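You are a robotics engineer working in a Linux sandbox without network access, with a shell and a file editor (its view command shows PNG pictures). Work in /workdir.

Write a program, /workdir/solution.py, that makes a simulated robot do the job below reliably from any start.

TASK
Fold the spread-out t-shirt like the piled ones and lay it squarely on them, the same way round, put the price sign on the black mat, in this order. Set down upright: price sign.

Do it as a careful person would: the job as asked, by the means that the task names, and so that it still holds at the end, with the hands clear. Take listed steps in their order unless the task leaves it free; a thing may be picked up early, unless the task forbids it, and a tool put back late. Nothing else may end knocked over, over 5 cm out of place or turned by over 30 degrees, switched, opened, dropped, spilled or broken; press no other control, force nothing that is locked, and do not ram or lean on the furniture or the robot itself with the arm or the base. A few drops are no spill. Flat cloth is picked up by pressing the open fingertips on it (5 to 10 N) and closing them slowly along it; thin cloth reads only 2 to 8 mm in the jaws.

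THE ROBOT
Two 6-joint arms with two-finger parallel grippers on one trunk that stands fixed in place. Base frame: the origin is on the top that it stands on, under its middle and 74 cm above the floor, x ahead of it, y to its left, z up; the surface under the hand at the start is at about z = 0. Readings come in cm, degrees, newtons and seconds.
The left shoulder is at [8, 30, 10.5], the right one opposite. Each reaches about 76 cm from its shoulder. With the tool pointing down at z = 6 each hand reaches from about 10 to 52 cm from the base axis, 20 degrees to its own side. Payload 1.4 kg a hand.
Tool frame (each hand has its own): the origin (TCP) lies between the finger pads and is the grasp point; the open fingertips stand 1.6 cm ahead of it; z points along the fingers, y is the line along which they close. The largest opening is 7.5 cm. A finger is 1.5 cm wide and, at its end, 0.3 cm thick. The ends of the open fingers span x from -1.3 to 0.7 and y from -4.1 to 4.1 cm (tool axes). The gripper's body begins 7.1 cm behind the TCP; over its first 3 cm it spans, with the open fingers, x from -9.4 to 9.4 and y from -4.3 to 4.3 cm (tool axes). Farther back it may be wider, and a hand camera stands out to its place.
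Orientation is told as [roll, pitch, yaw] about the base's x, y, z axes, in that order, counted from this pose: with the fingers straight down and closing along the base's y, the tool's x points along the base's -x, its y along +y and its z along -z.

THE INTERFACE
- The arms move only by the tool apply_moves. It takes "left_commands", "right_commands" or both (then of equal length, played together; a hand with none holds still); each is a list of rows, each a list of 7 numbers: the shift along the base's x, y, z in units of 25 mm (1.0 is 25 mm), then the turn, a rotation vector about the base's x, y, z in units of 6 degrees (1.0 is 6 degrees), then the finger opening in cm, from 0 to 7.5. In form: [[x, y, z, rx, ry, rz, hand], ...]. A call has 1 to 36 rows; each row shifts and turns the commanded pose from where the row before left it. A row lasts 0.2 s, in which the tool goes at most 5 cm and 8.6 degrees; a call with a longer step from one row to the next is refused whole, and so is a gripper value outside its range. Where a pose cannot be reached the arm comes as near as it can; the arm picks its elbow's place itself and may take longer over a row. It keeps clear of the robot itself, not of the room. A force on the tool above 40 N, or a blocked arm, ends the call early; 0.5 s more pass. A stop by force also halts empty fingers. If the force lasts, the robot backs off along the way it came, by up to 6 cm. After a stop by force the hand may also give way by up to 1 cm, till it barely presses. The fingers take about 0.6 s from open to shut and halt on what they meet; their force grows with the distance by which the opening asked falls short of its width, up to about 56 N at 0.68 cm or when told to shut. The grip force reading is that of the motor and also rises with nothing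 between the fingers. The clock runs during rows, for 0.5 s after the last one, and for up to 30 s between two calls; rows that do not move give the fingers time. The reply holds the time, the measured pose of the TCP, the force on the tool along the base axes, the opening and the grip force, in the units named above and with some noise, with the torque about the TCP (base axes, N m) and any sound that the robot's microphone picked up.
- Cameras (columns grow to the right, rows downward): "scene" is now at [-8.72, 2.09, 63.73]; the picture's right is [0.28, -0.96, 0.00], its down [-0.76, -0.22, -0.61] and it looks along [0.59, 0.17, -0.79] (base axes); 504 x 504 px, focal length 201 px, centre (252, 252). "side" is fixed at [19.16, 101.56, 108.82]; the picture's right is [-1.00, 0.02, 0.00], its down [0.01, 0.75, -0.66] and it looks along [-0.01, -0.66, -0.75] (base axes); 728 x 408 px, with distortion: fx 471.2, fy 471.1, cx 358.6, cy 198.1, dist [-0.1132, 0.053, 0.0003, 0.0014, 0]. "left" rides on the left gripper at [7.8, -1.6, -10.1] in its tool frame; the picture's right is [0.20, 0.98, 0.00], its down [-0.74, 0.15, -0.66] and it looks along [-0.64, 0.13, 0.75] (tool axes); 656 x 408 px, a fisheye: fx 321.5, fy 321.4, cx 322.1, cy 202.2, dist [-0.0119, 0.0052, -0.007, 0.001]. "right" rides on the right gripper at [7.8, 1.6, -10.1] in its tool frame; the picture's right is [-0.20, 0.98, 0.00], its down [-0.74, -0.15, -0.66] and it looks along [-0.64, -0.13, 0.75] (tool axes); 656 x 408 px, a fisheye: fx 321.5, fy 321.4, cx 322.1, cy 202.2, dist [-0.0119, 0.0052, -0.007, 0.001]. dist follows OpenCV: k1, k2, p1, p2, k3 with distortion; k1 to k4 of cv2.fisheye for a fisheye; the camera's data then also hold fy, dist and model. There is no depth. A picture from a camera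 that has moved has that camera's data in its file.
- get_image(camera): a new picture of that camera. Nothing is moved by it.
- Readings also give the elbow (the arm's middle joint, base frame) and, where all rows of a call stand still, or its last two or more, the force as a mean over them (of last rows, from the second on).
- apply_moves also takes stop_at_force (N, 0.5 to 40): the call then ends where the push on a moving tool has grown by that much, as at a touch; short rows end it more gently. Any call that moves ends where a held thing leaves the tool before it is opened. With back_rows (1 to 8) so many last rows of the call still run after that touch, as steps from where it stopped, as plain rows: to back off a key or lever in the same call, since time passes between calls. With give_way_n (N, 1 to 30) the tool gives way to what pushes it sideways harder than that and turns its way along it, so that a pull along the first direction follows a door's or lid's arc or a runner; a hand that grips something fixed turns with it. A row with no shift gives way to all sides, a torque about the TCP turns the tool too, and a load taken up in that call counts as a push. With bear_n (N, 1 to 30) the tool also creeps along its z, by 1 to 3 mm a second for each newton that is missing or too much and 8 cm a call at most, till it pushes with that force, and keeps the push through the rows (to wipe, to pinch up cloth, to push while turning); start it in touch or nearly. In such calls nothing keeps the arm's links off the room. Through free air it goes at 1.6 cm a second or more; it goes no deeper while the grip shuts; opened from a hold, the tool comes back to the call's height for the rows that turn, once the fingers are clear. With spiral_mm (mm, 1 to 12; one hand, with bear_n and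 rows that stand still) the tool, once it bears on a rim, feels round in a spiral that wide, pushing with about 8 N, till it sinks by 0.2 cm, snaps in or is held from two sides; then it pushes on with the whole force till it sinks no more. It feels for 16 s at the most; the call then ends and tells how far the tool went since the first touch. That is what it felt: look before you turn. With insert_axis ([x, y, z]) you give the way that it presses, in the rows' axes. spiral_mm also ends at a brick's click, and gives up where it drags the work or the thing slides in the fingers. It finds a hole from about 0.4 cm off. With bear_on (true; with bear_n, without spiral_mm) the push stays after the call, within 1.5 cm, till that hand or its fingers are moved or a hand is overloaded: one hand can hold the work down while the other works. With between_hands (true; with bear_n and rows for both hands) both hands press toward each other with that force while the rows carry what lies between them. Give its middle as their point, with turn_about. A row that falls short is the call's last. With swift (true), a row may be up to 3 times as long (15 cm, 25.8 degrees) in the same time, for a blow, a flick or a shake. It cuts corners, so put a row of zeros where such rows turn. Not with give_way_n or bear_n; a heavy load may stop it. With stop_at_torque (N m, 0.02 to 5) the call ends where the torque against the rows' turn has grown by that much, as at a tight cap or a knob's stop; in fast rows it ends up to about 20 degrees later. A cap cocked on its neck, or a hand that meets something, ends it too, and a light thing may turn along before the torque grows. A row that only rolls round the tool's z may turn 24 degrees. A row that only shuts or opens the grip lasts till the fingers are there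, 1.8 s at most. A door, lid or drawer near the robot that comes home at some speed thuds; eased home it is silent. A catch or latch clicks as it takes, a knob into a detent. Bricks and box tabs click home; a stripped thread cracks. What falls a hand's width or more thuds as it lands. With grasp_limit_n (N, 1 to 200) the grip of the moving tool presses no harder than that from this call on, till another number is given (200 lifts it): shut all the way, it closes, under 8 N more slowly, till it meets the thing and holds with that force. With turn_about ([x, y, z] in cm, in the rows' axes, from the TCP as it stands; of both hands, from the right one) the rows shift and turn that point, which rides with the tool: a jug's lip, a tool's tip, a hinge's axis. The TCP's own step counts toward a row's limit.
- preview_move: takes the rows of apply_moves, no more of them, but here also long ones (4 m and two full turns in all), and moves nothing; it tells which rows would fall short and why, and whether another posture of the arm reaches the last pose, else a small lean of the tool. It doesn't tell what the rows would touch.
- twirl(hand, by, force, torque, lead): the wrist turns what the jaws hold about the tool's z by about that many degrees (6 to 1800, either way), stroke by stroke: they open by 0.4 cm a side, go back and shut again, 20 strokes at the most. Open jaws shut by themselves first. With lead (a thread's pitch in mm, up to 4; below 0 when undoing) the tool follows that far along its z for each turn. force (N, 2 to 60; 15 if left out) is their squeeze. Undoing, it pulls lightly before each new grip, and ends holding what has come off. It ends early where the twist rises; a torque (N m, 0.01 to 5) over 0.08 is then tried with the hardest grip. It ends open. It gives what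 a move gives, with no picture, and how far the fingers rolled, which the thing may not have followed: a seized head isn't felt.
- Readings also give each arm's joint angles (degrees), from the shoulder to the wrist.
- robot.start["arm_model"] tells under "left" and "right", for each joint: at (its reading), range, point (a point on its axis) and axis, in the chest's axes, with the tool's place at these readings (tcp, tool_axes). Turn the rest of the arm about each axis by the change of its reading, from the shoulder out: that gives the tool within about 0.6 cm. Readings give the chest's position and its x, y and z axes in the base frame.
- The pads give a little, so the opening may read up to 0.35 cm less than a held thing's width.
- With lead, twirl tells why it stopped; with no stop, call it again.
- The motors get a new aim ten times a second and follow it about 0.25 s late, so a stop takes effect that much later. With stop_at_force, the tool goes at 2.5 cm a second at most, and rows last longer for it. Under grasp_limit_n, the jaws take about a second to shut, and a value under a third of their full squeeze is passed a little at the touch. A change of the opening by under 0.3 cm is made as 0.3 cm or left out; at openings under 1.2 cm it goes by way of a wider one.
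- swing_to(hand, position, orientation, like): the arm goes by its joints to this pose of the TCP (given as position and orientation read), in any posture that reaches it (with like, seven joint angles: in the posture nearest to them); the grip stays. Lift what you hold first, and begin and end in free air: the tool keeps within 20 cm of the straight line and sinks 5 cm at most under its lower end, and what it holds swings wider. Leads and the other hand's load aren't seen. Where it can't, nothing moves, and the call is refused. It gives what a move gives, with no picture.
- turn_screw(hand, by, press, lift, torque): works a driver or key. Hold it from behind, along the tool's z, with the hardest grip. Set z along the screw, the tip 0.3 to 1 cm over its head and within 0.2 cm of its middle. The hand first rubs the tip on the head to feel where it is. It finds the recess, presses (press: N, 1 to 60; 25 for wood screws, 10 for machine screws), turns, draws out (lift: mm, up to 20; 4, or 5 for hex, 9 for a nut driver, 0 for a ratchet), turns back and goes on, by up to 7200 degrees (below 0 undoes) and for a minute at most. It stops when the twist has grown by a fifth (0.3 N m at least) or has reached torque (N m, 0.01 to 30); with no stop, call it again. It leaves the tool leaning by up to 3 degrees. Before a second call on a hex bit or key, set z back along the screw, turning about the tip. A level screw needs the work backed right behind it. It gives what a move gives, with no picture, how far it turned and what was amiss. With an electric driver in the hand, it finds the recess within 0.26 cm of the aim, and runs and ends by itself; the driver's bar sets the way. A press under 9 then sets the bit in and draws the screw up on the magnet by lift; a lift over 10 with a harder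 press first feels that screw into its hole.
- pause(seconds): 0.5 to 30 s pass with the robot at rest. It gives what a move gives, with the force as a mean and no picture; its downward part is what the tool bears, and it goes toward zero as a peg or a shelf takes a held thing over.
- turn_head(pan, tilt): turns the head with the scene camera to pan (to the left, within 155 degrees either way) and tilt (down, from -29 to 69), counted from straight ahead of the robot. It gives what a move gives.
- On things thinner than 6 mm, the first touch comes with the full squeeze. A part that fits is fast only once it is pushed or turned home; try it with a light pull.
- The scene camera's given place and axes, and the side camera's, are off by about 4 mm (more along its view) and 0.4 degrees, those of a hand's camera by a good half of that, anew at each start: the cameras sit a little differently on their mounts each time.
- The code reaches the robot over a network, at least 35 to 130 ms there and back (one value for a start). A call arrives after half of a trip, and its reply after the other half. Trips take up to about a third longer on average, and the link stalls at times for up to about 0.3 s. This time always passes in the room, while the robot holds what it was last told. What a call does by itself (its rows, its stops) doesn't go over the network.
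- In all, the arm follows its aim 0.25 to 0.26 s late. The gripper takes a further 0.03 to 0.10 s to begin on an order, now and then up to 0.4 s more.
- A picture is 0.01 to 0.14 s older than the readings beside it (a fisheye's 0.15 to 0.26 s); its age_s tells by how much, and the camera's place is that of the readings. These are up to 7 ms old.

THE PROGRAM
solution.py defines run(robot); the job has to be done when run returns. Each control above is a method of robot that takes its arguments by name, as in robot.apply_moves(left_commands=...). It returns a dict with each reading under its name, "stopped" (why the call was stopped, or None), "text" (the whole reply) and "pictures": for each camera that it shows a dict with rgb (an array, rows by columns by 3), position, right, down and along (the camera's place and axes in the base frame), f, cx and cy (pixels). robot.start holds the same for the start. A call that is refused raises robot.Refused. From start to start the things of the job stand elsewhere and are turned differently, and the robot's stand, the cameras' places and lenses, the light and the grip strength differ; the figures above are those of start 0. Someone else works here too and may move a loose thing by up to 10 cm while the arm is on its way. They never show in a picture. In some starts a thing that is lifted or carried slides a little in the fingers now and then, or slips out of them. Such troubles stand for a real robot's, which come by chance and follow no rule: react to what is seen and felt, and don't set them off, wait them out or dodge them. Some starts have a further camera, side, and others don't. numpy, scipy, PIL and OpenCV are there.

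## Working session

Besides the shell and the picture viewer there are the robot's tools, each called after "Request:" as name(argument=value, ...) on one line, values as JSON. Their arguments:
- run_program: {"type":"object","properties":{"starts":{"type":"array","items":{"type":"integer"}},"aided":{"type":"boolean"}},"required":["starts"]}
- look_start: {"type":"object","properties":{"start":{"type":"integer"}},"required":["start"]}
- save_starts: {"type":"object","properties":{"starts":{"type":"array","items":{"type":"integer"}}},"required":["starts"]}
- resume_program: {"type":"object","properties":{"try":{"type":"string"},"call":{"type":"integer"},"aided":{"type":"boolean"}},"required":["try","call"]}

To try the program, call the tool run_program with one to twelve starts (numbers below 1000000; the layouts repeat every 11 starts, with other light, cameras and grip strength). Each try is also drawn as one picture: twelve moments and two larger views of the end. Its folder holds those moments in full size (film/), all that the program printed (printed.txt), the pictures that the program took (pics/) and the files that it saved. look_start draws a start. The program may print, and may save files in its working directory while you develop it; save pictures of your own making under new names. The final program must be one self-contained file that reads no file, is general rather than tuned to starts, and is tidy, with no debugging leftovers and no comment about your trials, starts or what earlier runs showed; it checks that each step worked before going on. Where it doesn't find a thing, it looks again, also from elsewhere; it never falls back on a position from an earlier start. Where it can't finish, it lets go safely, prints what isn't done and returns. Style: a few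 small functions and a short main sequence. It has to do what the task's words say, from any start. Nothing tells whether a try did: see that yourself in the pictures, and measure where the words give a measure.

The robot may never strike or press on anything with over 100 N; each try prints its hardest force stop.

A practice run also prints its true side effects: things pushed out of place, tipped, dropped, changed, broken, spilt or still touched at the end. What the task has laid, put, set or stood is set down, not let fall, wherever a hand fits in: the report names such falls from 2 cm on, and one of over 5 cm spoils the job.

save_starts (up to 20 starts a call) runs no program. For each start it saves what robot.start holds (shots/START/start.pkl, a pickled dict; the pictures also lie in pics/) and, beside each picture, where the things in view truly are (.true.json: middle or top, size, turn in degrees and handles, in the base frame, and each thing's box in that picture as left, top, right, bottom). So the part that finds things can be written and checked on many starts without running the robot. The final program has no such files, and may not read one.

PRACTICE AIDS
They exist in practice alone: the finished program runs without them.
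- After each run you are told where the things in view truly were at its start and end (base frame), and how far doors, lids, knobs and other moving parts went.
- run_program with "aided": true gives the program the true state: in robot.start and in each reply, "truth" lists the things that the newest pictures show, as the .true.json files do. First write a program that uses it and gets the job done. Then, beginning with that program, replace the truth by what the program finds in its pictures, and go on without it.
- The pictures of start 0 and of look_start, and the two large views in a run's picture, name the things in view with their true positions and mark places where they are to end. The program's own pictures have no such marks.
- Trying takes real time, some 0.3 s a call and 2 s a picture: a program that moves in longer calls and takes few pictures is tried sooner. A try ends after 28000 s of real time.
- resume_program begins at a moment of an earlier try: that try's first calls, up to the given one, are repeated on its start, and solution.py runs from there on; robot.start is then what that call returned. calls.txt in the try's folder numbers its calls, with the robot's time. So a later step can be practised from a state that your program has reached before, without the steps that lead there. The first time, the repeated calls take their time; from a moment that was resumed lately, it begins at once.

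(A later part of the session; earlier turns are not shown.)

View /workdir/tmp/scenes.png

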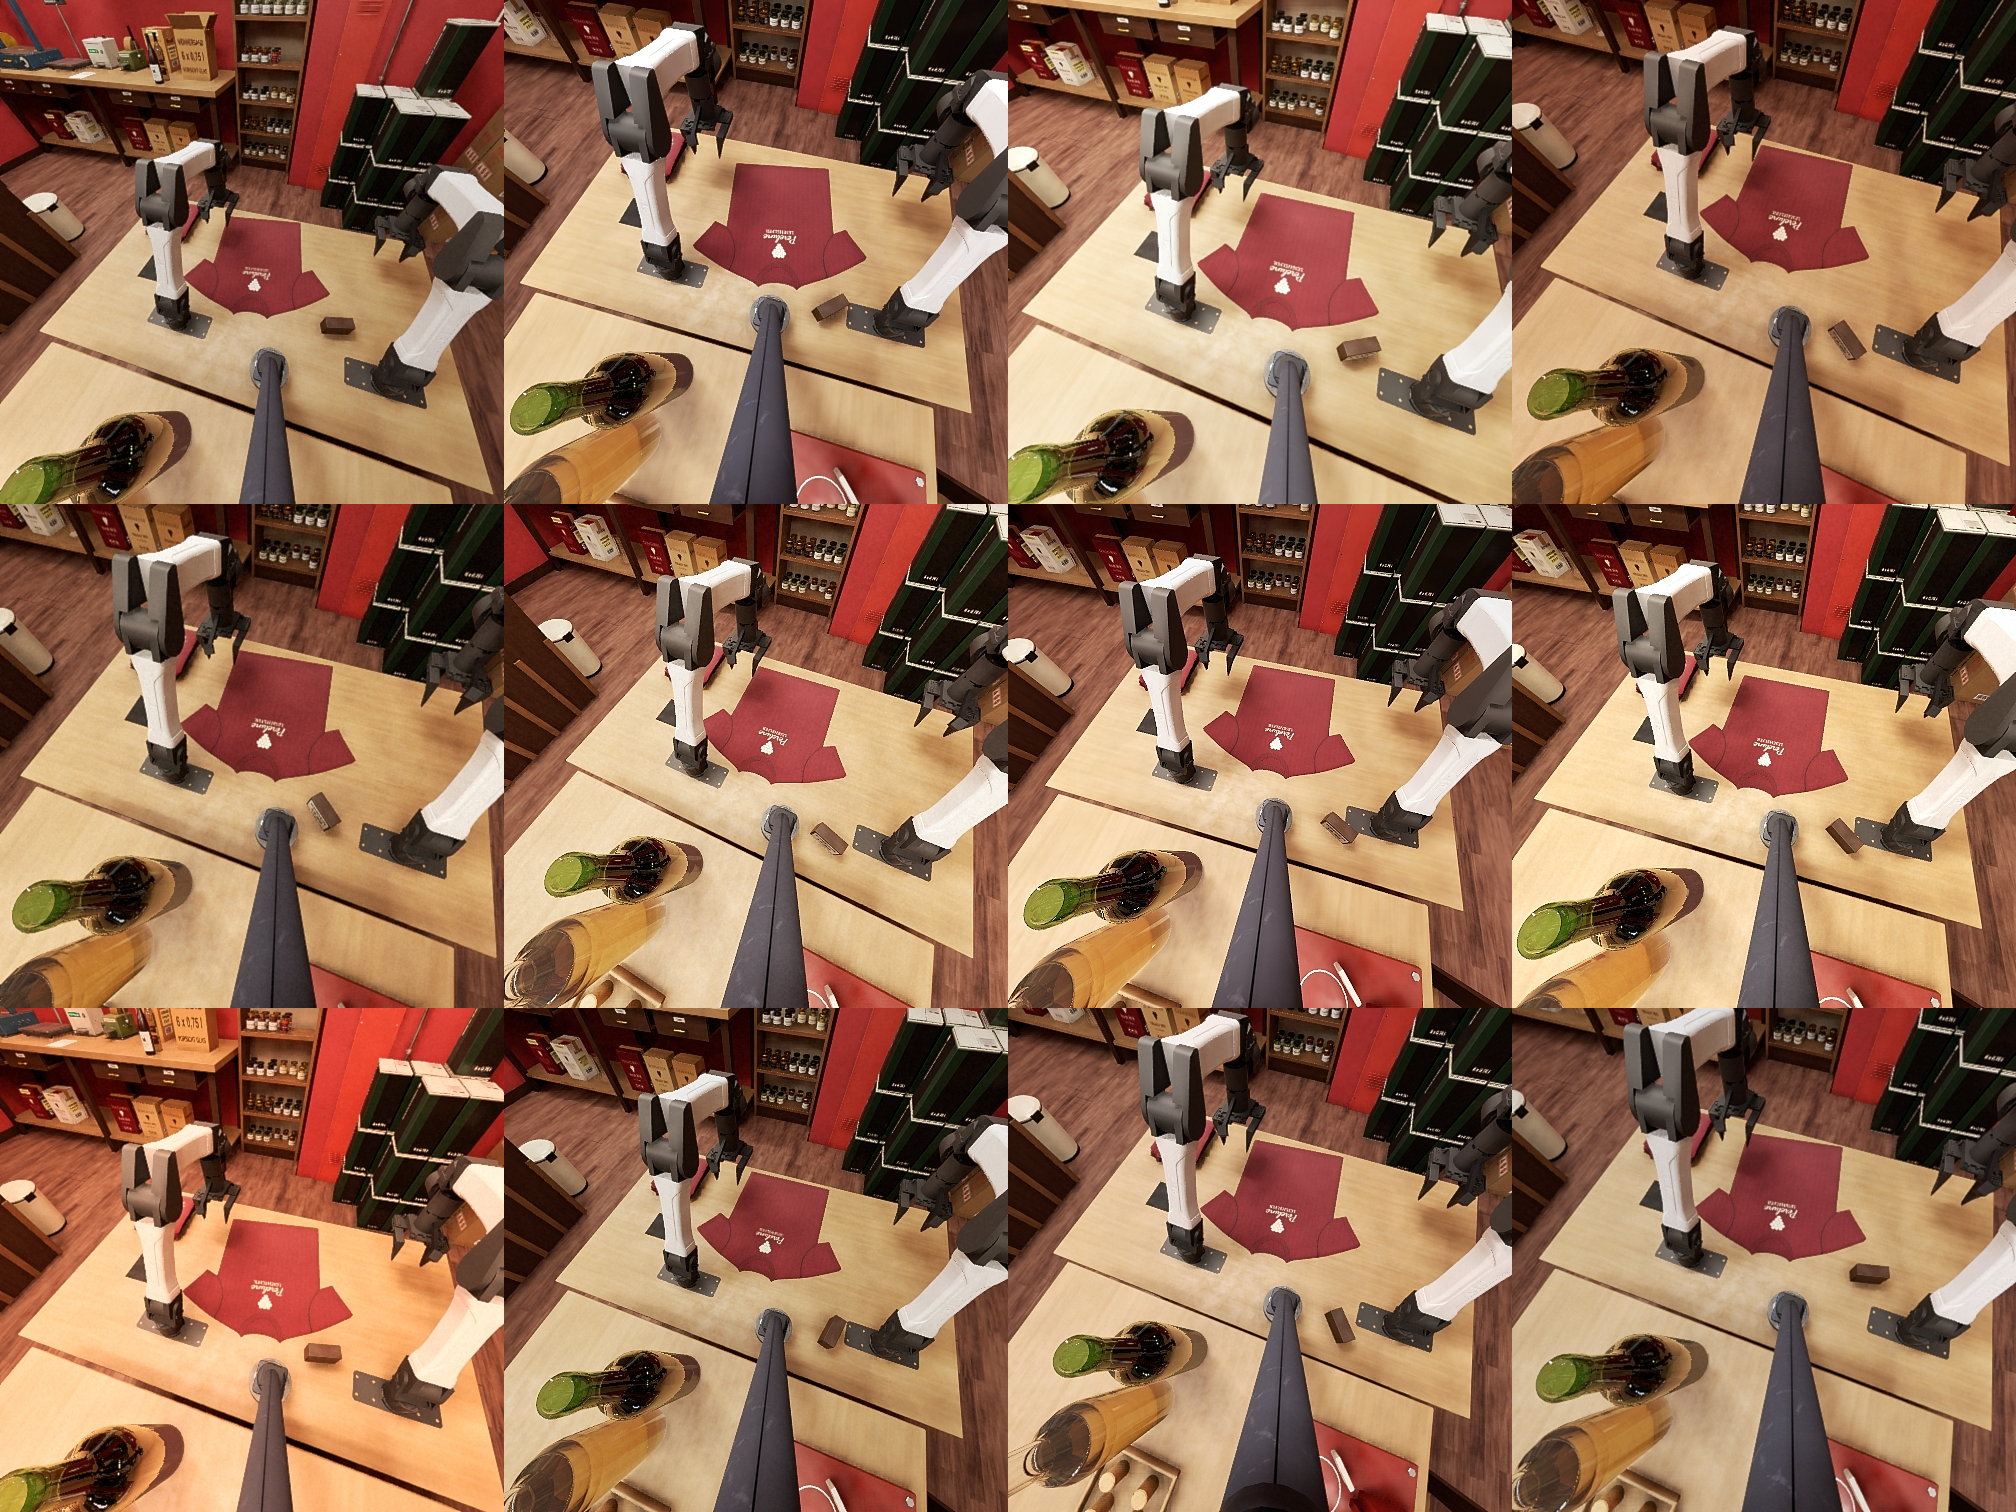

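View /workdir/tmp/sides.png

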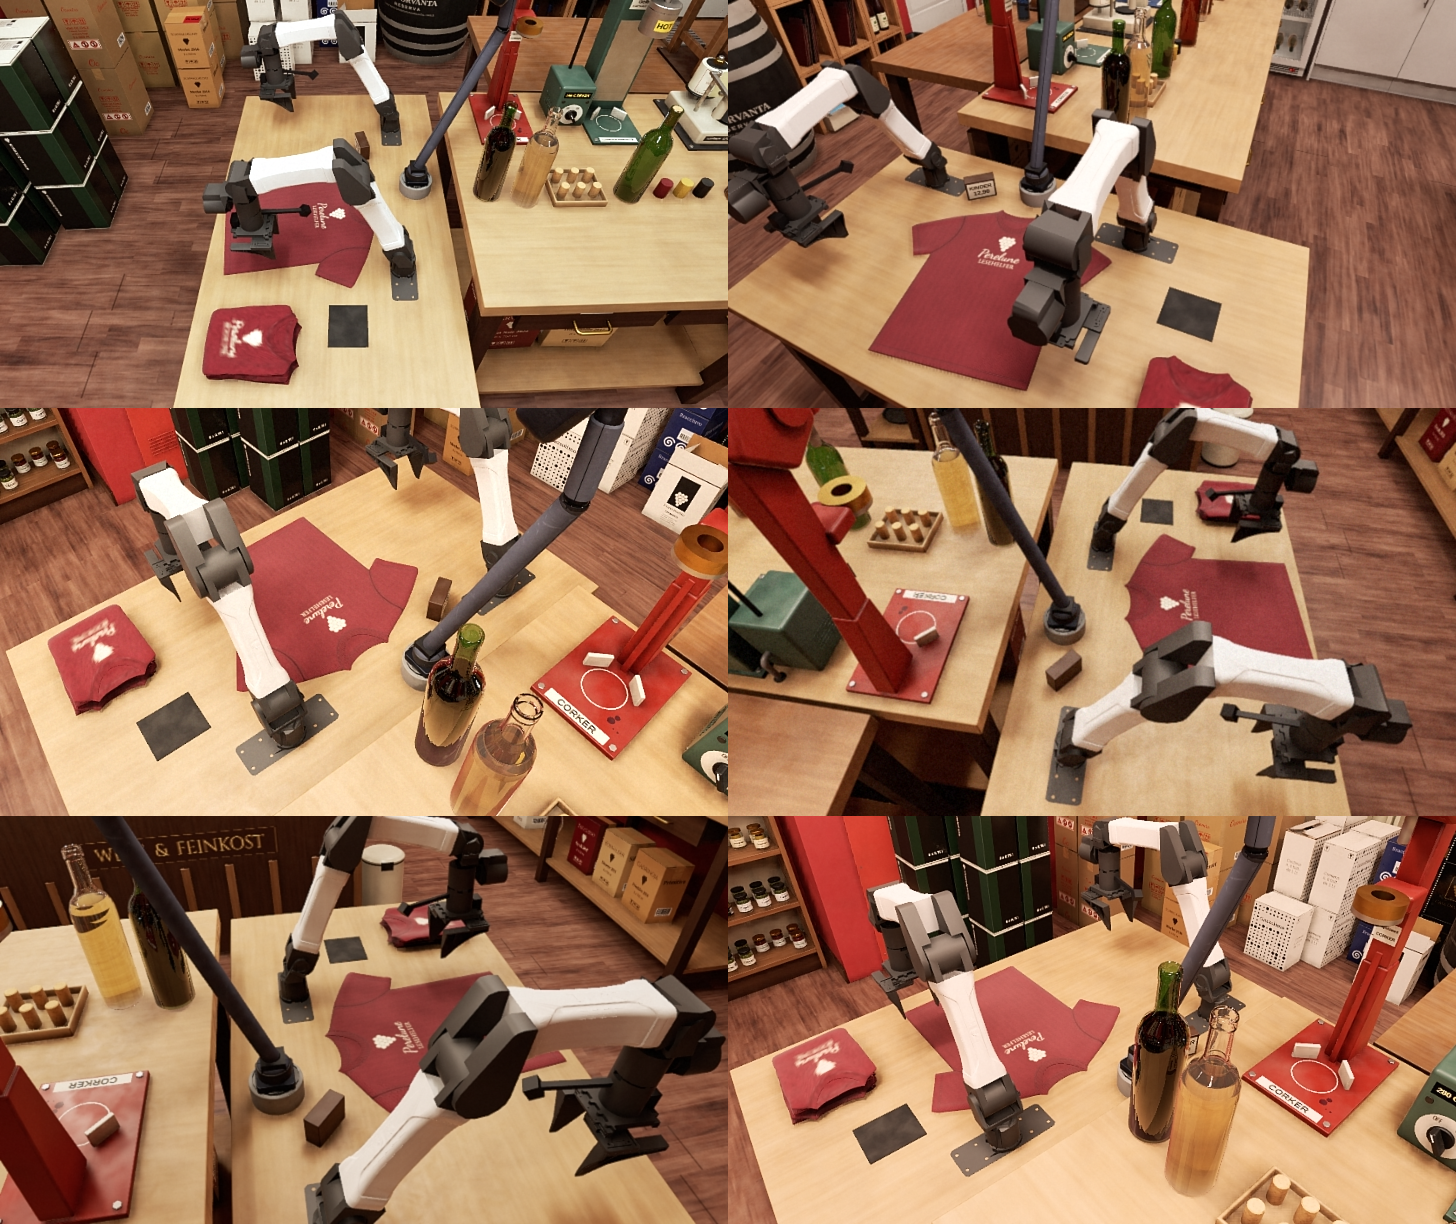

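View /workdir/tmp/z.png

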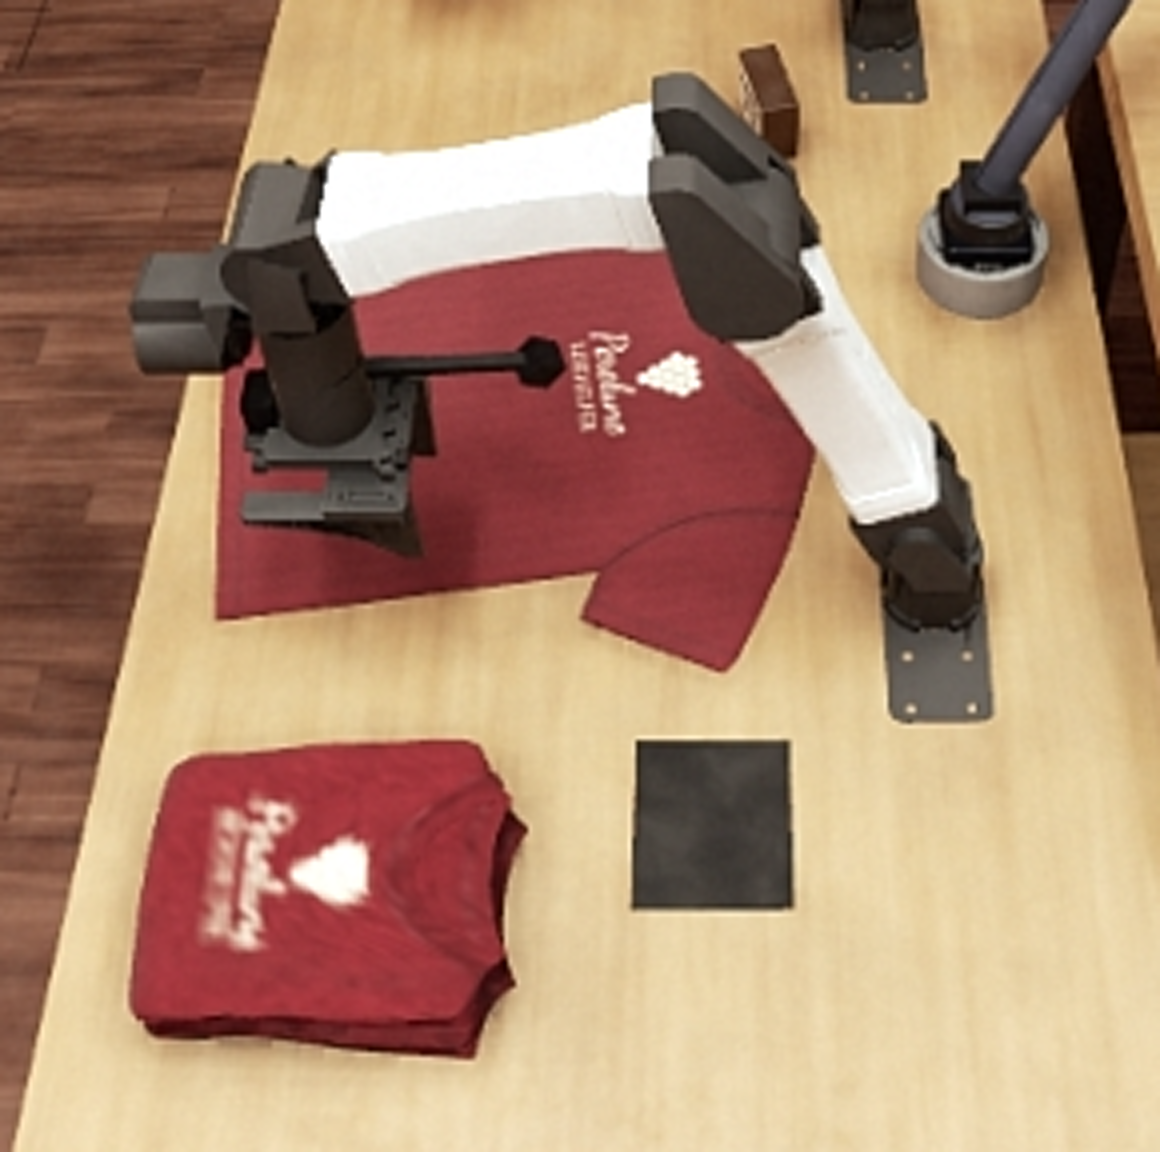

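```bash
cd /workdir && cat > tools.py <<'E'
import numpy as np, cv2, pickle, json
def project(cam, P):
    P=np.asarray(P,float)
    d=P-np.asarray(cam['position'],float)
    x=d@np.asarray(cam['right']); y=d@np.asarray(cam['down']); z=d@np.asarray(cam['along'])
    fy=cam.get('fy',cam['f'])
    if cam.get('model')=='fisheye':
        r=np.hypot(x,y); t=np.arctan2(r,z); k=cam['dist']
        td=t*(1+k[0]*t**2+k[1]*t**4+k[2]*t**6+k[3]*t**8); s=td/np.maximum(r,1e-9)
        u,v=x*s,y*s; ok=t<1.25
    else:
        ok=z>1; z=np.maximum(z,1); u,v=x/z,y/z
        if 'dist' in cam:
            k1,k2,p1,p2,k3=cam['dist']; r2=u*u+v*v; g=1+k1*r2+k2*r2**2+k3*r2**3
            u,v=u*g+2*p1*u*v+p2*(r2+2*u*u), v*g+p1*(r2+2*v*v)+2*p2*u*v
    return np.stack([np.where(ok,cam['cx']+cam['f']*u,-1e4),np.where(ok,cam['cy']+fy*v,-1e4)],-1)
def ortho(cam,z=0.3,x=(-10,70),y=(-45,75),s=8,grid=True):
    xs=x[1]-(np.arange(int((x[1]-x[0])*s))+.5)/s; ys=y[1]-(np.arange(int((y[1]-y[0])*s))+.5)/s
    X,Y=np.meshgrid(xs,ys,indexing='ij')
    uv=project(cam,np.stack([X,Y,np.full_like(X,z)],-1)).astype(np.float32)-0.5
    im=cv2.remap(cam['rgb'],uv[...,0],uv[...,1],cv2.INTER_CUBIC)[:,:,::-1].copy()
    if grid:
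        for gx in range(int(np.ceil(x[0]/10))*10,int(x[1]),10):
            for gy in range(int(np.ceil(y[0]/10))*10,int(y[1]),10):
                p=(int((y[1]-gy)*s),int((x[1]-gx)*s)); cv2.drawMarker(im,p,(255,255,0),cv2.MARKER_CROSS,7)
                if gx==int(np.ceil(x[0]/10))*10: cv2.putText(im,str(gy),(p[0]+3,p[1]-3),0,.4,(255,255,0))
                if gy==int(np.ceil(y[0]/10))*10: cv2.putText(im,str(gx),(p[0]-22,p[1]-3),0,.4,(255,255,0))
    return im
def loadpic(path):
    cam=json.load(open(path[:-4]+'.json')); cam['rgb']=cv2.imread(path)[:,:,::-1].copy(); return cam
def start(i): return pickle.load(open(f'/workdir/shots/{i}/start.pkl','rb'))
E
python3 - <<'E'
from tools import *
a=ortho(start(12)['pictures']['scene']); b=ortho(start(2)['pictures']['side']); c=ortho(start(1)['pictures']['side']); d=ortho(start(0)['pictures']['side'],z=4)
cv2.imwrite('tmp/z.png',np.vstack([np.hstack([a,b]),np.hstack([c,d])]))
E
```

```text
(no output)
```

View /workdir/tmp/z.png

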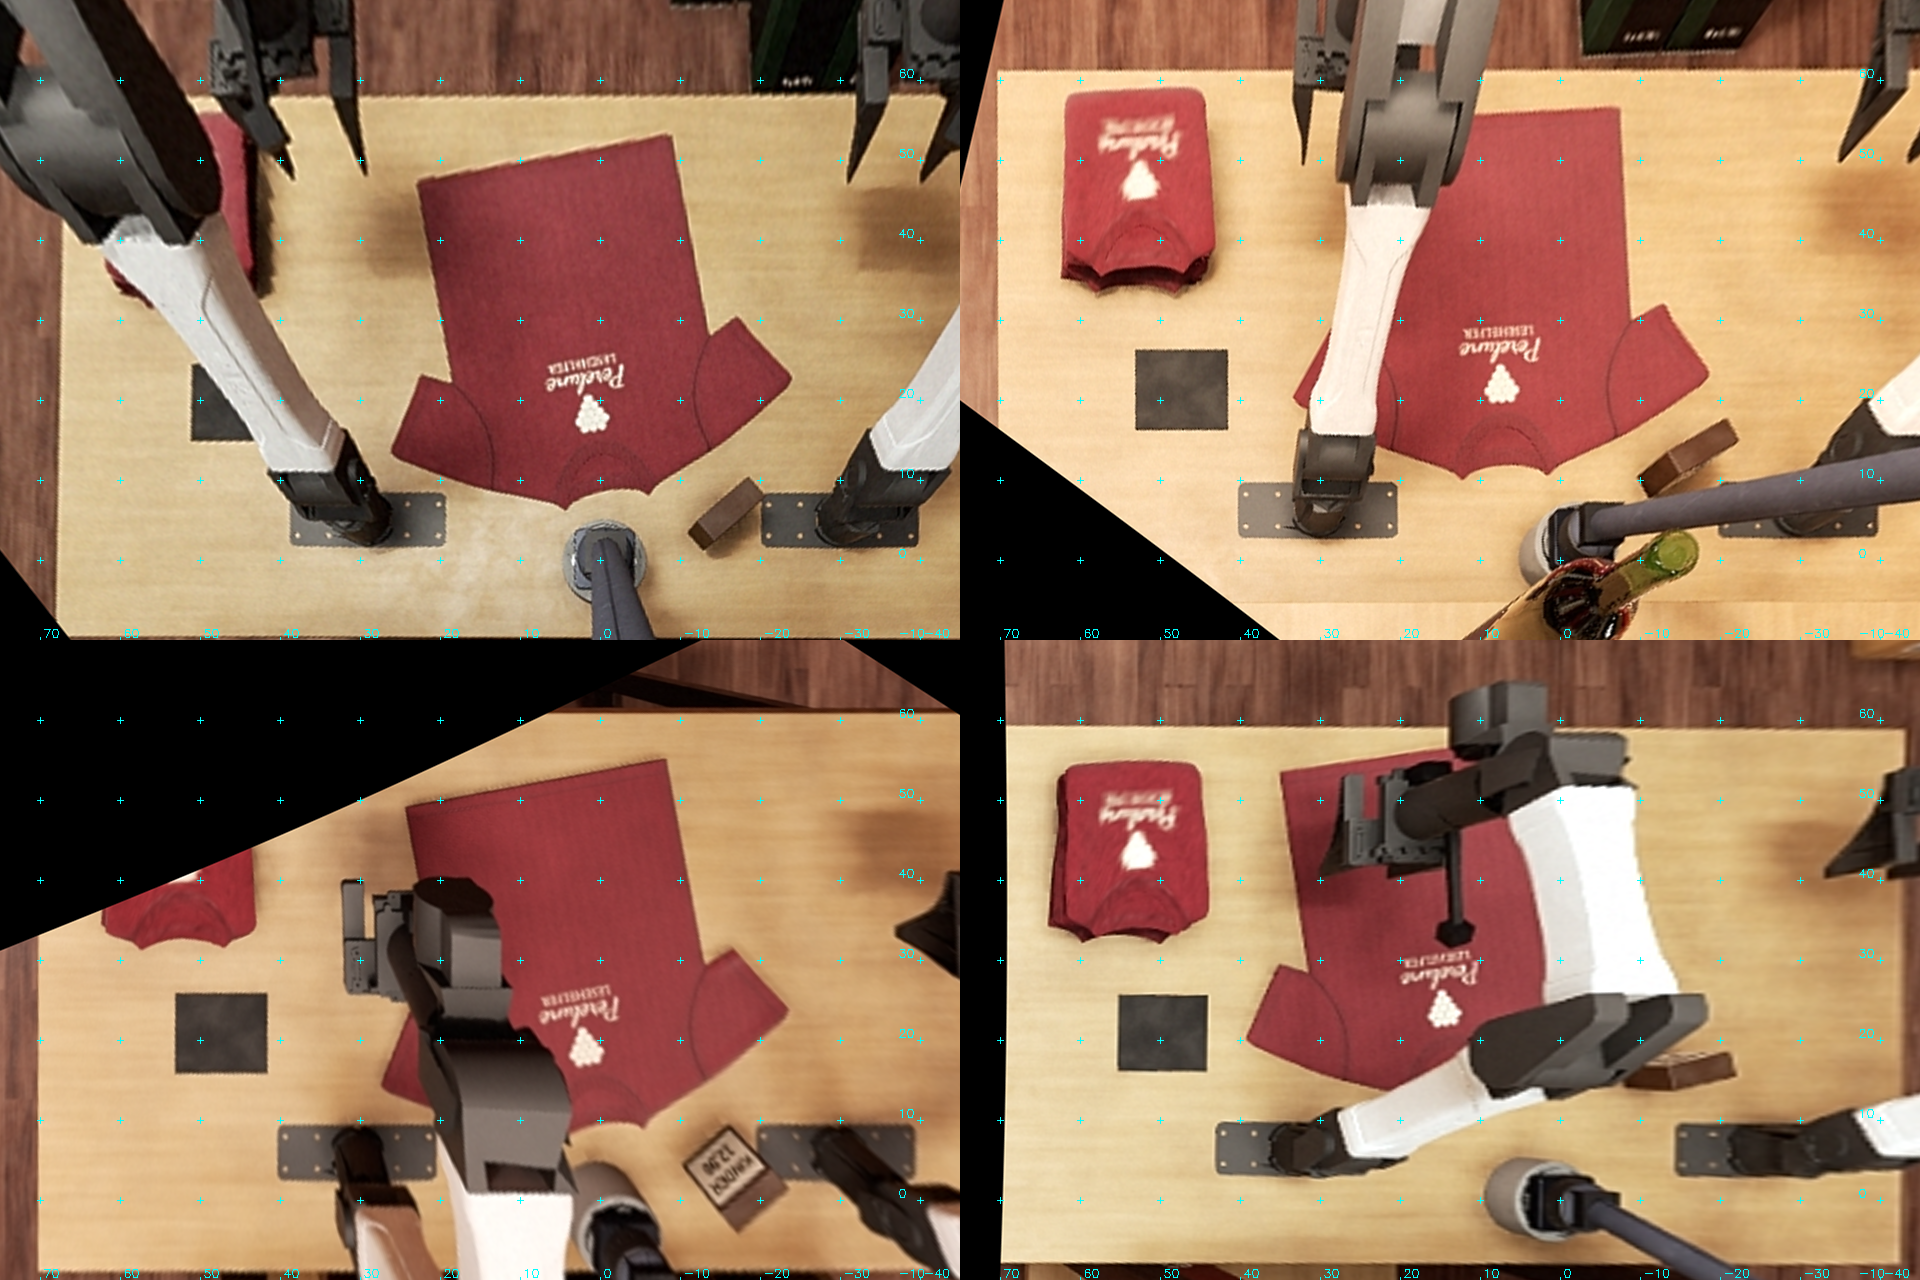

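```bash
cd /workdir && cat > kin.py <<'E'
import numpy as np
from scipy.spatial.transform import Rotation as Rot
from scipy.optimize import least_squares
from tools import start
M=start(0)['arm_model']
DOWN=np.diag([-1.,1,-1])
def fk(side,q,links=False):
    m=M[side]; R=np.eye(3); t=np.zeros(3); pts=[]
    for i in range(7):
        pts.append(R@np.array(m['point'][i])+t+[0,0,10.5])
        a=np.array(m['axis'][i],float)
        if not a.any(): continue
        Ri=Rot.from_rotvec(a/np.linalg.norm(a)*np.radians(q[i]-m['at'][i])).as_matrix(); p=np.array(m['point'][i])
        t=t+R@(p-Ri@p); R=R@Ri
    P=R@np.array(m['tcp'])+t+[0,0,10.5]; A=R@np.array(m['tool_axes']).T
    return (P,A,pts) if links else (P,A)
def ori(r,p,y): return Rot.from_euler('xyz',[r,p,y],degrees=True).as_matrix()@DOWN
def ik(side,P,A,q0=None):
    m=M[side]; idx=[0,1,3,4,5,6]; rg=np.array(m['range'])[idx]
    def f(v):
        q=np.zeros(7); q[idx]=v; p,a=fk(side,q)
        return np.r_[p-P,Rot.from_matrix(a@A.T).as_rotvec()*20]
    if q0 is None:
        q0=np.array(m['at']); b=np.degrees(np.arctan2(P[1]-m['point'][0][1],P[0]-6)); q0[0]=-b if side=='left' else b
    r=least_squares(f,np.clip(np.array(q0)[idx],rg[:,0]+.1,rg[:,1]-.1),bounds=(rg[:,0],rg[:,1]))
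    q=np.zeros(7); q[idx]=r.x
    return q,np.linalg.norm(r.fun)
E
python3 - <<'E'
from kin import *
np.set_printoptions(precision=1,suppress=True)
for z in (1.6,15,30,45):
  for tilt in (0,15,30,45,60,75,90):
    ok=[r for r in range(4,80,2) if ik('left',np.array([6+r,30,z]),ori(0,-tilt,0))[1]<0.1]
    print(z,tilt,ok[:1],ok[-1:])
E
cat > solution.py <<'E'
import numpy as np, time
from scipy.spatial.transform import Rotation as Rot
DOWN=np.diag([-1.,1,-1])
def ori(r,p,y): return Rot.from_euler('xyz',[r,p,y],degrees=True).as_matrix()@DOWN
def show(tag,r,sides=('left','right')):
    print(tag,'t',r['time_s'],'stop',r['stopped'],*[(s,r[s+'_position'],r[s+'_orientation'],r[s+'_wrist_force'],r[s+'_opening'],r[s+'_grasp_force']) for s in sides])
def rows_to(r,s,P,A,g,step=3.0):
    d=np.array(P)-r[s+'_position']; w=np.degrees(Rot.from_matrix(A@ori(*r[s+'_orientation']).T).as_rotvec())
    n=int(max(1,np.ceil(np.linalg.norm(d)/step),np.ceil(np.linalg.norm(w)/8)))
    return [list(d/n/2.5)+list(w/n/6)+[g]]*n
def run(robot):
    r=robot.start; t0=time.time()
    L=('left',)
    print(r['truth'])
    r=robot.apply_moves(left_commands=[[0,0,0,0,0,0,7.5]]); show('still',r,L); print(r['text'],list(r['pictures']),r.keys())
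    r=robot.apply_moves(left_commands=[[0,0,0,0,0,0,7.5]]); show('still',r,L)
    r=robot.apply_moves(left_commands=rows_to(r,'left',[23,30,6],ori(0,0,0),4)); show('over',r,L)
    r=robot.apply_moves(left_commands=[[0,0,0,0,0,0,4]]); show('still',r,L)
    r=robot.apply_moves(left_commands=rows_to(r,'left',[23,30,3],ori(0,0,0),4)); show('over',r,L)
    r=robot.apply_moves(left_commands=[[0,0,0,0,0,0,4]]*8,bear_n=7); show('bear',r,L); print(r['text'])
    robot.get_image(camera='left')
    r=robot.apply_moves(left_commands=[[0,0,0,0,0,0,g] for g in (3.5,3,2.5,2,1.5,1,.5,0,0)],bear_n=7); show('close',r,L); print(r['text'])
    robot.get_image(camera='left')
    r=robot.apply_moves(left_commands=[[0,-.3,.6,0,0,0,0]]*8); show('lift',r,L)
    for c in ('left','scene','side'): robot.get_image(camera=c)
    r=robot.apply_moves(left_commands=[[0,-.8,-.4,0,0,0,0]]*9); show('over',r,L)
    r=robot.apply_moves(left_commands=[[0,0,0,0,0,0,4]]*2+[[0,.5,1,0,0,0,4]]*6); show('off',r,L)
    for c in ('left','scene','side'): r=robot.get_image(camera=c)
    print(r['text'],r['truth'],time.time()-t0)
E
```

```text
1.6 0 [4] [46]
1.6 15 [4] [52]
1.6 30 [6] [60]
1.6 45 [14] [66]
1.6 60 [26] [70]
1.6 75 [34] [74]
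1.6 90 [52] [76]
15 0 [10] [34]
15 15 [8] [46]
15 30 [6] [54]
15 45 [4] [60]
15 60 [12] [68]
15 75 [20] [72]
15 90 [24] [76]
30 0 [] []
30 15 [] []
30 30 [24] [34]
30 45 [12] [48]
30 60 [6] [58]
30 75 [4] [66]
30 90 [10] [70]
45 0 [] []
45 15 [] []
45 30 [] []
45 45 [] []
45 60 [26] [30]
45 75 [8] [48]
45 90 [4] [60]
```

Request:
run_program(starts=[2], aided=true)

```text
start 2: the program ran to its end; ended at 18 s after 18 calls; force stops 0; side effects: none; picture: runs/002_start2/film.png
truly, at the start (base frame, cm): red t-shirt middle [31.8, 7.8, 0.2], its own corners (two of the hem, then the upper outer ends) [[55.8, -7.6, 0.2], [54.0, 25.6, 0.2], [19.0, 32.4, 0.3], [21.6, -18.0, 0.3]], the middle of its top edge [11.5, 6.7, 0.2], 100% lying open; price sign middle [10.7, -14.0, 3.0], turned -60.0 degrees; black mat top [21.0, 47.0, 0.2], turned 90.0 degrees; folded red t-shirt middle [44.2, 52.2, 3.1], turned 91.0 degrees; folded red t-shirt middle [43.1, 52.9, 1.0], turned 89.0 degrees
truly, at the end (base frame, cm): red t-shirt middle [31.1, 6.4, 0.5], its own corners (two of the hem, then the upper outer ends) [[55.1, -6.5, 0.2], [51.1, 22.2, 1.8], [22.7, 8.3, 2.2], [21.0, -16.5, 0.2]], the middle of its top edge [11.5, 8.5, 0.2], 82% lying open; price sign middle [10.7, -14.0, 3.0], turned -60.0 degrees; black mat top [21.0, 47.0, 0.2], turned 90.0 degrees; house wine bottle middle [-17.0, 15.0, 29.0], turned 180.0 degrees
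w: [4.21, 30.0, 36.6]
right_position: [39.74, -29.37, 12.2]
right_orientation: [0.7, 1.3, -0.2]
right_wrist_force: [0.1, 0.1, -0.2]
right_mean force: [0.03, 0.27, 0.12]
right_wrist_torque: [-0.01, -0.01, 0.01]
right_opening: 7.49
right_grasp_force: 0.0
right_joint angles: [0.6, 25.9, 0.0, 73.7, 81.7, 89.3, 0.8]
right_elbow: [19.5, -29.91, 34.3]
left joints allow a turn about the tool's z of: [0.0, -130.0]
chest position: [-0.01, -0.02, 10.51]
chest axes: [[1.0, 0.0, 0.0001], [0.0, 1.0, 0.0001], [-0.0001, -0.0001, 1.0]]
head pan, tilt: [19.6, 56.7]
close t 10.3 stop None ('left', [23.01, 29.72, 1.69], [-0.9, -0.9, 0.2], [-2.5, -1.3, 9.4], 0.2, 60.2)
time_s: 10.3
left_position: [23.01, 29.72, 1.69]
left_orientation: [-0.9, -0.9, 0.2]
left_wrist_force: [-2.5, -1.3, 9.4]
left_mean force: [-0.97, -0.86, 9.35]
left_wrist_torque: [-0.04, -0.04, 0.0]
left_opening: 0.2
left_grasp_force: 60.2
left_joint angles: [0.0, -8.1, 0.0, 137.4, 49.9, 89.1, 0.2]
left_elbow: [4.3, 30.0, 36.62]
right_position: [39.74, -29.37, 12.2]
right_orientation: [0.7, 1.3, -0.2]
right_wrist_force: [0.3, 0.1, -0.1]
right_mean force: [0.06, 0.05, 0.26]
right_wrist_torque: [-0.02, 0.02, 0.03]
right_opening: 7.49
right_grasp_force: 0.0
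right_joint angles: [0.6, 25.9, 0.0, 73.7, 81.7, 89.3, 0.8]
right_elbow: [19.5, -29.91, 34.3]
left joints allow a turn about the tool's z of: [130.0, -130.0]
chest position: [-0.01, -0.02, 10.51]
chest axes: [[1.0, 0.0, 0.0001], [0.0, 1.0, 0.0001], [-0.0001, -0.0001, 1.0]]
head pan, tilt: [19.6, 56.7]
lift t 12.6 stop None ('left', [23.0, 24.18, 12.33], [-0.4, -0.4, -1.1], [-0.4, 2.1, -2.7], 0.2, 59.4)
over t 15.4 stop None ('left', [22.38, 6.77, 3.79], [0.5, 0.6, -1.3], [-2.7, 4.7, -0.7], 0.2, 60.1)
off t 17.9 stop None ('left', [23.04, 12.88, 17.34], [0.4, 0.0, 0.5], [-1.1, -0.6, -2.4], 3.99, 0.0)
taken [{'name': 'red t-shirt', 'centre': [31.1, 6.4, 0.5], 'corners': [[21.0, -16.5, 0.2], [55.1, -6.5, 0.2], [50.5, 23.7, 1.1], [12.0, 17.7, 0.4]], 'top_z': 3.8, 'own_corners': [[55.1, -6.5, 0.2], [51.1, 22.2, 1.8], [22.7, 8.3, 2.2], [21.0, -16.5, 0.2]], 'lies_open': 0.82, 'neck': [11.5, 8.5, 0.2]}, {'name': 'price sign', 'centre': [10.7, -14.0, 3.0], 'size': [8.0, 3.2, 6.0], 'yaw': -60.0, 'tilt': 0, 'foot_top_z': [0.0, 6.0]}, {'name': 'black mat', 'top': [21.0, 47.0, 0.2], 'size': [11.6, 10.0], 'yaw': 90.0}, {'name': 'house wine bottle', 'centre': [-17.0, 15.0, 29.0], 'size': [7.5, 7.5, 30.0], 'yaw': 180.0, 'tilt': 0, 'foot_top_z': [14.0, 44.0]}] 180.53628253936768
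```

```bash
cd /workdir && ls runs runs/002_start2 runs/002_start2/pics runs/002_start2/film; cat runs/002_start2/calls.txt | cut -c1-200; head -c 4500 runs/002_start2/printed.txt | tail -c 3700; grep -E "^(still|over|bear|close)" runs/002_start2/printed.txt
```

```text
runs:
002_start2

runs/002_start2:
calls.txt
film
film.png
pics
printed.txt
solution.py

runs/002_start2/film:
00_0s.png
01_5s.png
02_5s.png
03_10s.png
04_10s.png
05_13s.png
06_13s.png
07_18s.png
08_18s.png
09_18s.png
10_18s.png
11_18s.png

runs/002_start2/pics:
000_left.json
000_left.png
000_right.json
000_right.png
000_scene.json
000_scene.png
000_side.json
000_side.png
008_left.json
008_left.png
010_left.json
010_left.png
013_left.json
013_left.png
014_scene.json
014_scene.png
015_side.json
015_side.png
019_left.json
019_left.png
020_scene.json
020_scene.png
021_side.json
021_side.png
1 0.8 s apply_moves
2 1.6 s apply_moves
3 3.5 s apply_moves
4 4.3 s apply_moves
5 5.3 s apply_moves
6 7.5 s apply_moves
7 7.6 s get_image
8 10.3 s apply_moves
9 10.4 s get_image
10 12.6 s apply_moves
11 12.7 s get_image
12 12.9 s get_image
13 13.0 s get_image
14 15.4 s apply_moves
15 17.9 s apply_moves
16 18.0 s get_image
17 18.1 s get_image
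18 18.3 s get_image
top None ('left', [39.76, 29.37, 11.45], [-0.7, 0.6, 0.3], [-1.2, 0.4, 0.2], 7.49, 0.0)
time_s: 0.8
left_position: [39.76, 29.37, 11.45]
left_orientation: [-0.7, 0.6, 0.3]
left_wrist_force: [-1.2, 0.4, 0.2]
left_mean force: [-0.03, -0.28, 0.1]
left_wrist_torque: [-0.01, -0.02, -0.01]
left_opening: 7.49
left_grasp_force: 0.0
left_joint angles: [0.6, 25.2, 0.0, 76.2, 79.2, 89.3, 0.9]
left_elbow: [19.2, 29.89, 34.38]
right_position: [39.74, -29.37, 12.2]
right_orientation: [0.7, 1.3, -0.2]
right_wrist_force: [-0.5, -0.2, 0.7]
right_mean force: [-0.02, -0.1, -0.09]
right_wrist_torque: [-0.04, 0.01, -0.02]
right_opening: 7.49
right_grasp_force: 0.1
right_joint angles: [0.6, 25.9, 0.0, 73.7, 81.7, 89.3, 0.8]
right_elbow: [19.5, -29.91, 34.3]
left joints allow a turn about the tool's z of: [120.0, -120.0]
chest position: [-0.01, -0.02, 10.51]
chest axes: [[1.0, 0.0, 0.0], [0.0, 1.0, 0.0], [0.0, 0.0, 1.0]]
head pan, tilt: [19.6, 56.7] [] dict_keys(['stopped', 'text', 'time_s', 'left_position', 'left_orientation', 'left_wrist_force', 'left_mean force', 'left_wrist_torque', 'left_opening', 'left_grasp_force', 'left_joint angles', 'left_elbow', 'right_position', 'right_orientation', 'right_wrist_force', 'right_mean force', 'right_wrist_torque', 'right_opening', 'right_grasp_force', 'right_joint angles', 'right_elbow', "left joints allow a turn about the tool's z of", 'chest position', 'chest axes', 'head pan, tilt', 'truth', 'pictures'])
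still t 1.6 stop None ('left', [39.76, 29.37, 11.45], [-0.7, 0.6, 0.3], [1.0, -0.8, 0.2], 7.49, 0.1)
over t 3.5 stop None ('left', [22.8, 29.79, 6.25], [-0.5, 1.3, 0.2], [3.5, 0.2, 1.9], 3.99, 0.0)
still t 4.3 stop None ('left', [23.09, 29.8, 6.18], [-0.5, 0.6, 0.2], [3.4, 0.0, 1.5], 3.99, 0.2)
over t 5.3 stop None ('left', [22.66, 29.92, 3.32], [-0.2, -0.3, 0.2], [-0.1, 0.4, 2.0], 3.99, 0.0)
bear t 7.5 stop None ('left', [23.0, 29.93, 1.74], [-0.2, -1.0, 0.3], [-0.3, -0.6, 9.6], 3.99, 0.2)
time_s: 7.5
left_position: [23.0, 29.93, 1.74]
left_orientation: [-0.2, -1.0, 0.3]
left_wrist_force: [-0.3, -0.6, 9.6]
left_mean force: [-0.27, -0.37, 5.26]
left_wrist_torque: [-0.15, 0.12, 0.07]
left_opening: 3.99
left_grasp_force: 0.2
left_joint angles: [-0.1, -8.2, 0.0, 137.3, 49.9, 89.8, 0.2]
left_elbow: [4.21, 30.0, 36.6]
right_position: [39.74, -29.37, 12.2]
right_orientation: [0.7, 1.3, -0.2]
right_wrist_force: [0.1, 0.1, -0.2]
right_mean force: [0.03, 0.27, 0.12]
right_wrist_torque: [-0.01, -0.01, 0.01]
right_opening: 7.49
right_grasp_force: 0.0
right_joint angles: [0.6, 25.9, 0.0, 73.7, 81.7, 89.3, 0.8]
right_elbow: [19.5, -29.91, 34.3]
left joints allow a turn about the tool's z of: [0.0, -130.0]
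chest position: [-0.01, -0.02, 10.51]
chest axes: [[1.0, 0.0, 0.0001], [0.0, 1.0, 0.0001], [-0.0001, -0.0001, 1.0]]
head pan, tilt: [19.6, 56.7]
close t 10.3 stop None ('left', [23.01, 29.72, 1.69], [-0.9, -0.9, 0.2], [-2.5, -1.3, 9.4], 0.2, 60.2)
time_s: 10.3
left_position: [23.01, 29.72, 1.69]
left_orientation: [-0.9, -0.9, 0.2]
left_wrist_force: [-2.5, -1.3, 9.4]
left_mean force: [-0.97, -0.86, 9.35]
left_wrist_torque: [-0.04, -0.04, 0.0]
left_opening: 0.2
left_grasp_force: 60.2
left_joint angles: [0.0, -8.1, 0.0, 137.4, 49.9, 89.1, 0.2]
left_elbow: [4.3, 30.0, 36.62]
right_position: [39.74, -29.37, 12.2]
right_orientation: [0.7, 1.3, -0.2]
right_wrist_force: [0.3, 0.1, -0.1]
right_mean force: [0.06, 0.05, 0.26]
right_wrist_torque: [-0.02, 0.02, 0.03]
right_opening: 7.49
right_grasp_force: 0.0
right_joint angles: [0.6, 25.9, 0.0, 73.7, 81.7, 89.3, 0.8]
right_elbow: [19.5, -29.91, 34.3]
left joints allow a turn about the tool's z of: [130.0, -130.0]
chest position: [-0.01, -0.02, 10.51]
chest axes: [[1.0, 0.0, 0.0001], still t 0.8 stop None ('left', [39.76, 29.37, 11.45], [-0.7, 0.6, 0.3], [-1.2, 0.4, 0.2], 7.49, 0.0)
still t 1.6 stop None ('left', [39.76, 29.37, 11.45], [-0.7, 0.6, 0.3], [1.0, -0.8, 0.2], 7.49, 0.1)
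over t 3.5 stop None ('left', [22.8, 29.79, 6.25], [-0.5, 1.3, 0.2], [3.5, 0.2, 1.9], 3.99, 0.0)
still t 4.3 stop None ('left', [23.09, 29.8, 6.18], [-0.5, 0.6, 0.2], [3.4, 0.0, 1.5], 3.99, 0.2)
over t 5.3 stop None ('left', [22.66, 29.92, 3.32], [-0.2, -0.3, 0.2], [-0.1, 0.4, 2.0], 3.99, 0.0)
bear t 7.5 stop None ('left', [23.0, 29.93, 1.74], [-0.2, -1.0, 0.3], [-0.3, -0.6, 9.6], 3.99, 0.2)
close t 10.3 stop None ('left', [23.01, 29.72, 1.69], [-0.9, -0.9, 0.2], [-2.5, -1.3, 9.4], 0.2, 60.2)
over t 15.4 stop None ('left', [22.38, 6.77, 3.79], [0.5, 0.6, -1.3], [-2.7, 4.7, -0.7], 0.2, 60.1)
```

View /workdir/runs/002_start2/film.png

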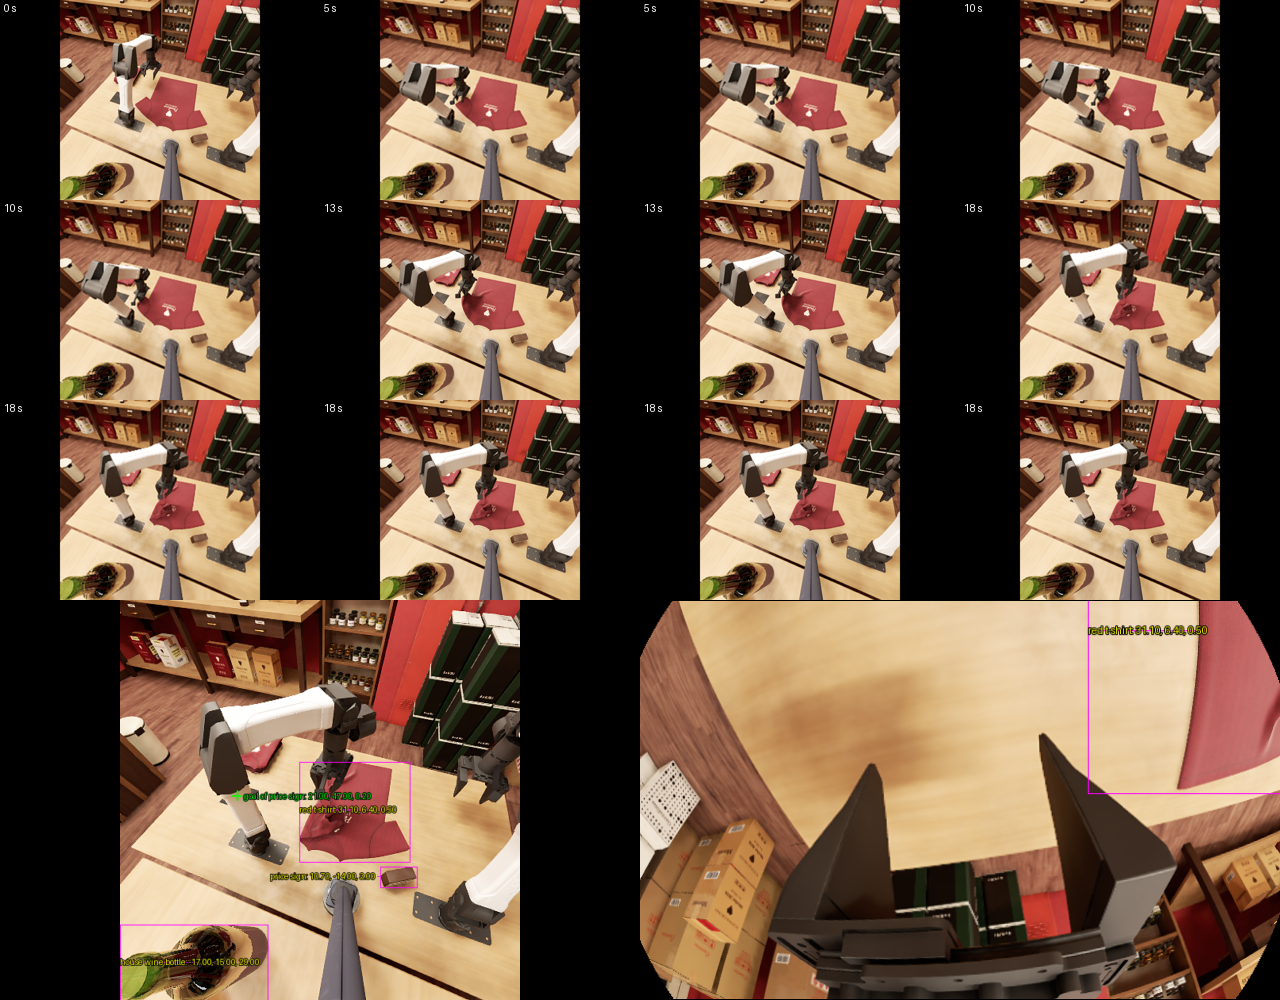

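```bash
cd /workdir && cat > sheet.py <<'E'
import sys, glob, os, numpy as np, cv2
from tools import *
def sheet(paths,out='tmp/z.png',cols=3,w=656,h=408):
    ims=[]
    for p in paths:
        im=cv2.imread(p)
        if 'scene' in p or 'film' in p:
            im=im[40:400,20:460] if im.shape[0]==504 else im
        s=min(w/im.shape[1],h/im.shape[0]); im=cv2.resize(im,None,fx=s,fy=s,interpolation=cv2.INTER_CUBIC if s>1 else cv2.INTER_AREA)
        c=np.zeros((h,w,3),np.uint8); c[:im.shape[0],:im.shape[1]]=im[:h,:w]
        cv2.putText(c,os.path.basename(p),(5,18),0,.6,(0,255,255),2); ims.append(c)
    while len(ims)%cols: ims.append(ims[0]*0)
    cv2.imwrite(out,np.vstack([np.hstack(ims[i:i+cols]) for i in range(0,len(ims),cols)]))
if __name__=='__main__':
    d=glob.glob(f'runs/{sys.argv[1]}*')[0]
    ps=sorted(sum([glob.glob(f'{d}/pics/{a}.png') for a in sys.argv[2:]],[]))
    sheet(ps)
E
python3 sheet.py 002 '008*' '01*' '02*'
```

```text
(no output)
```

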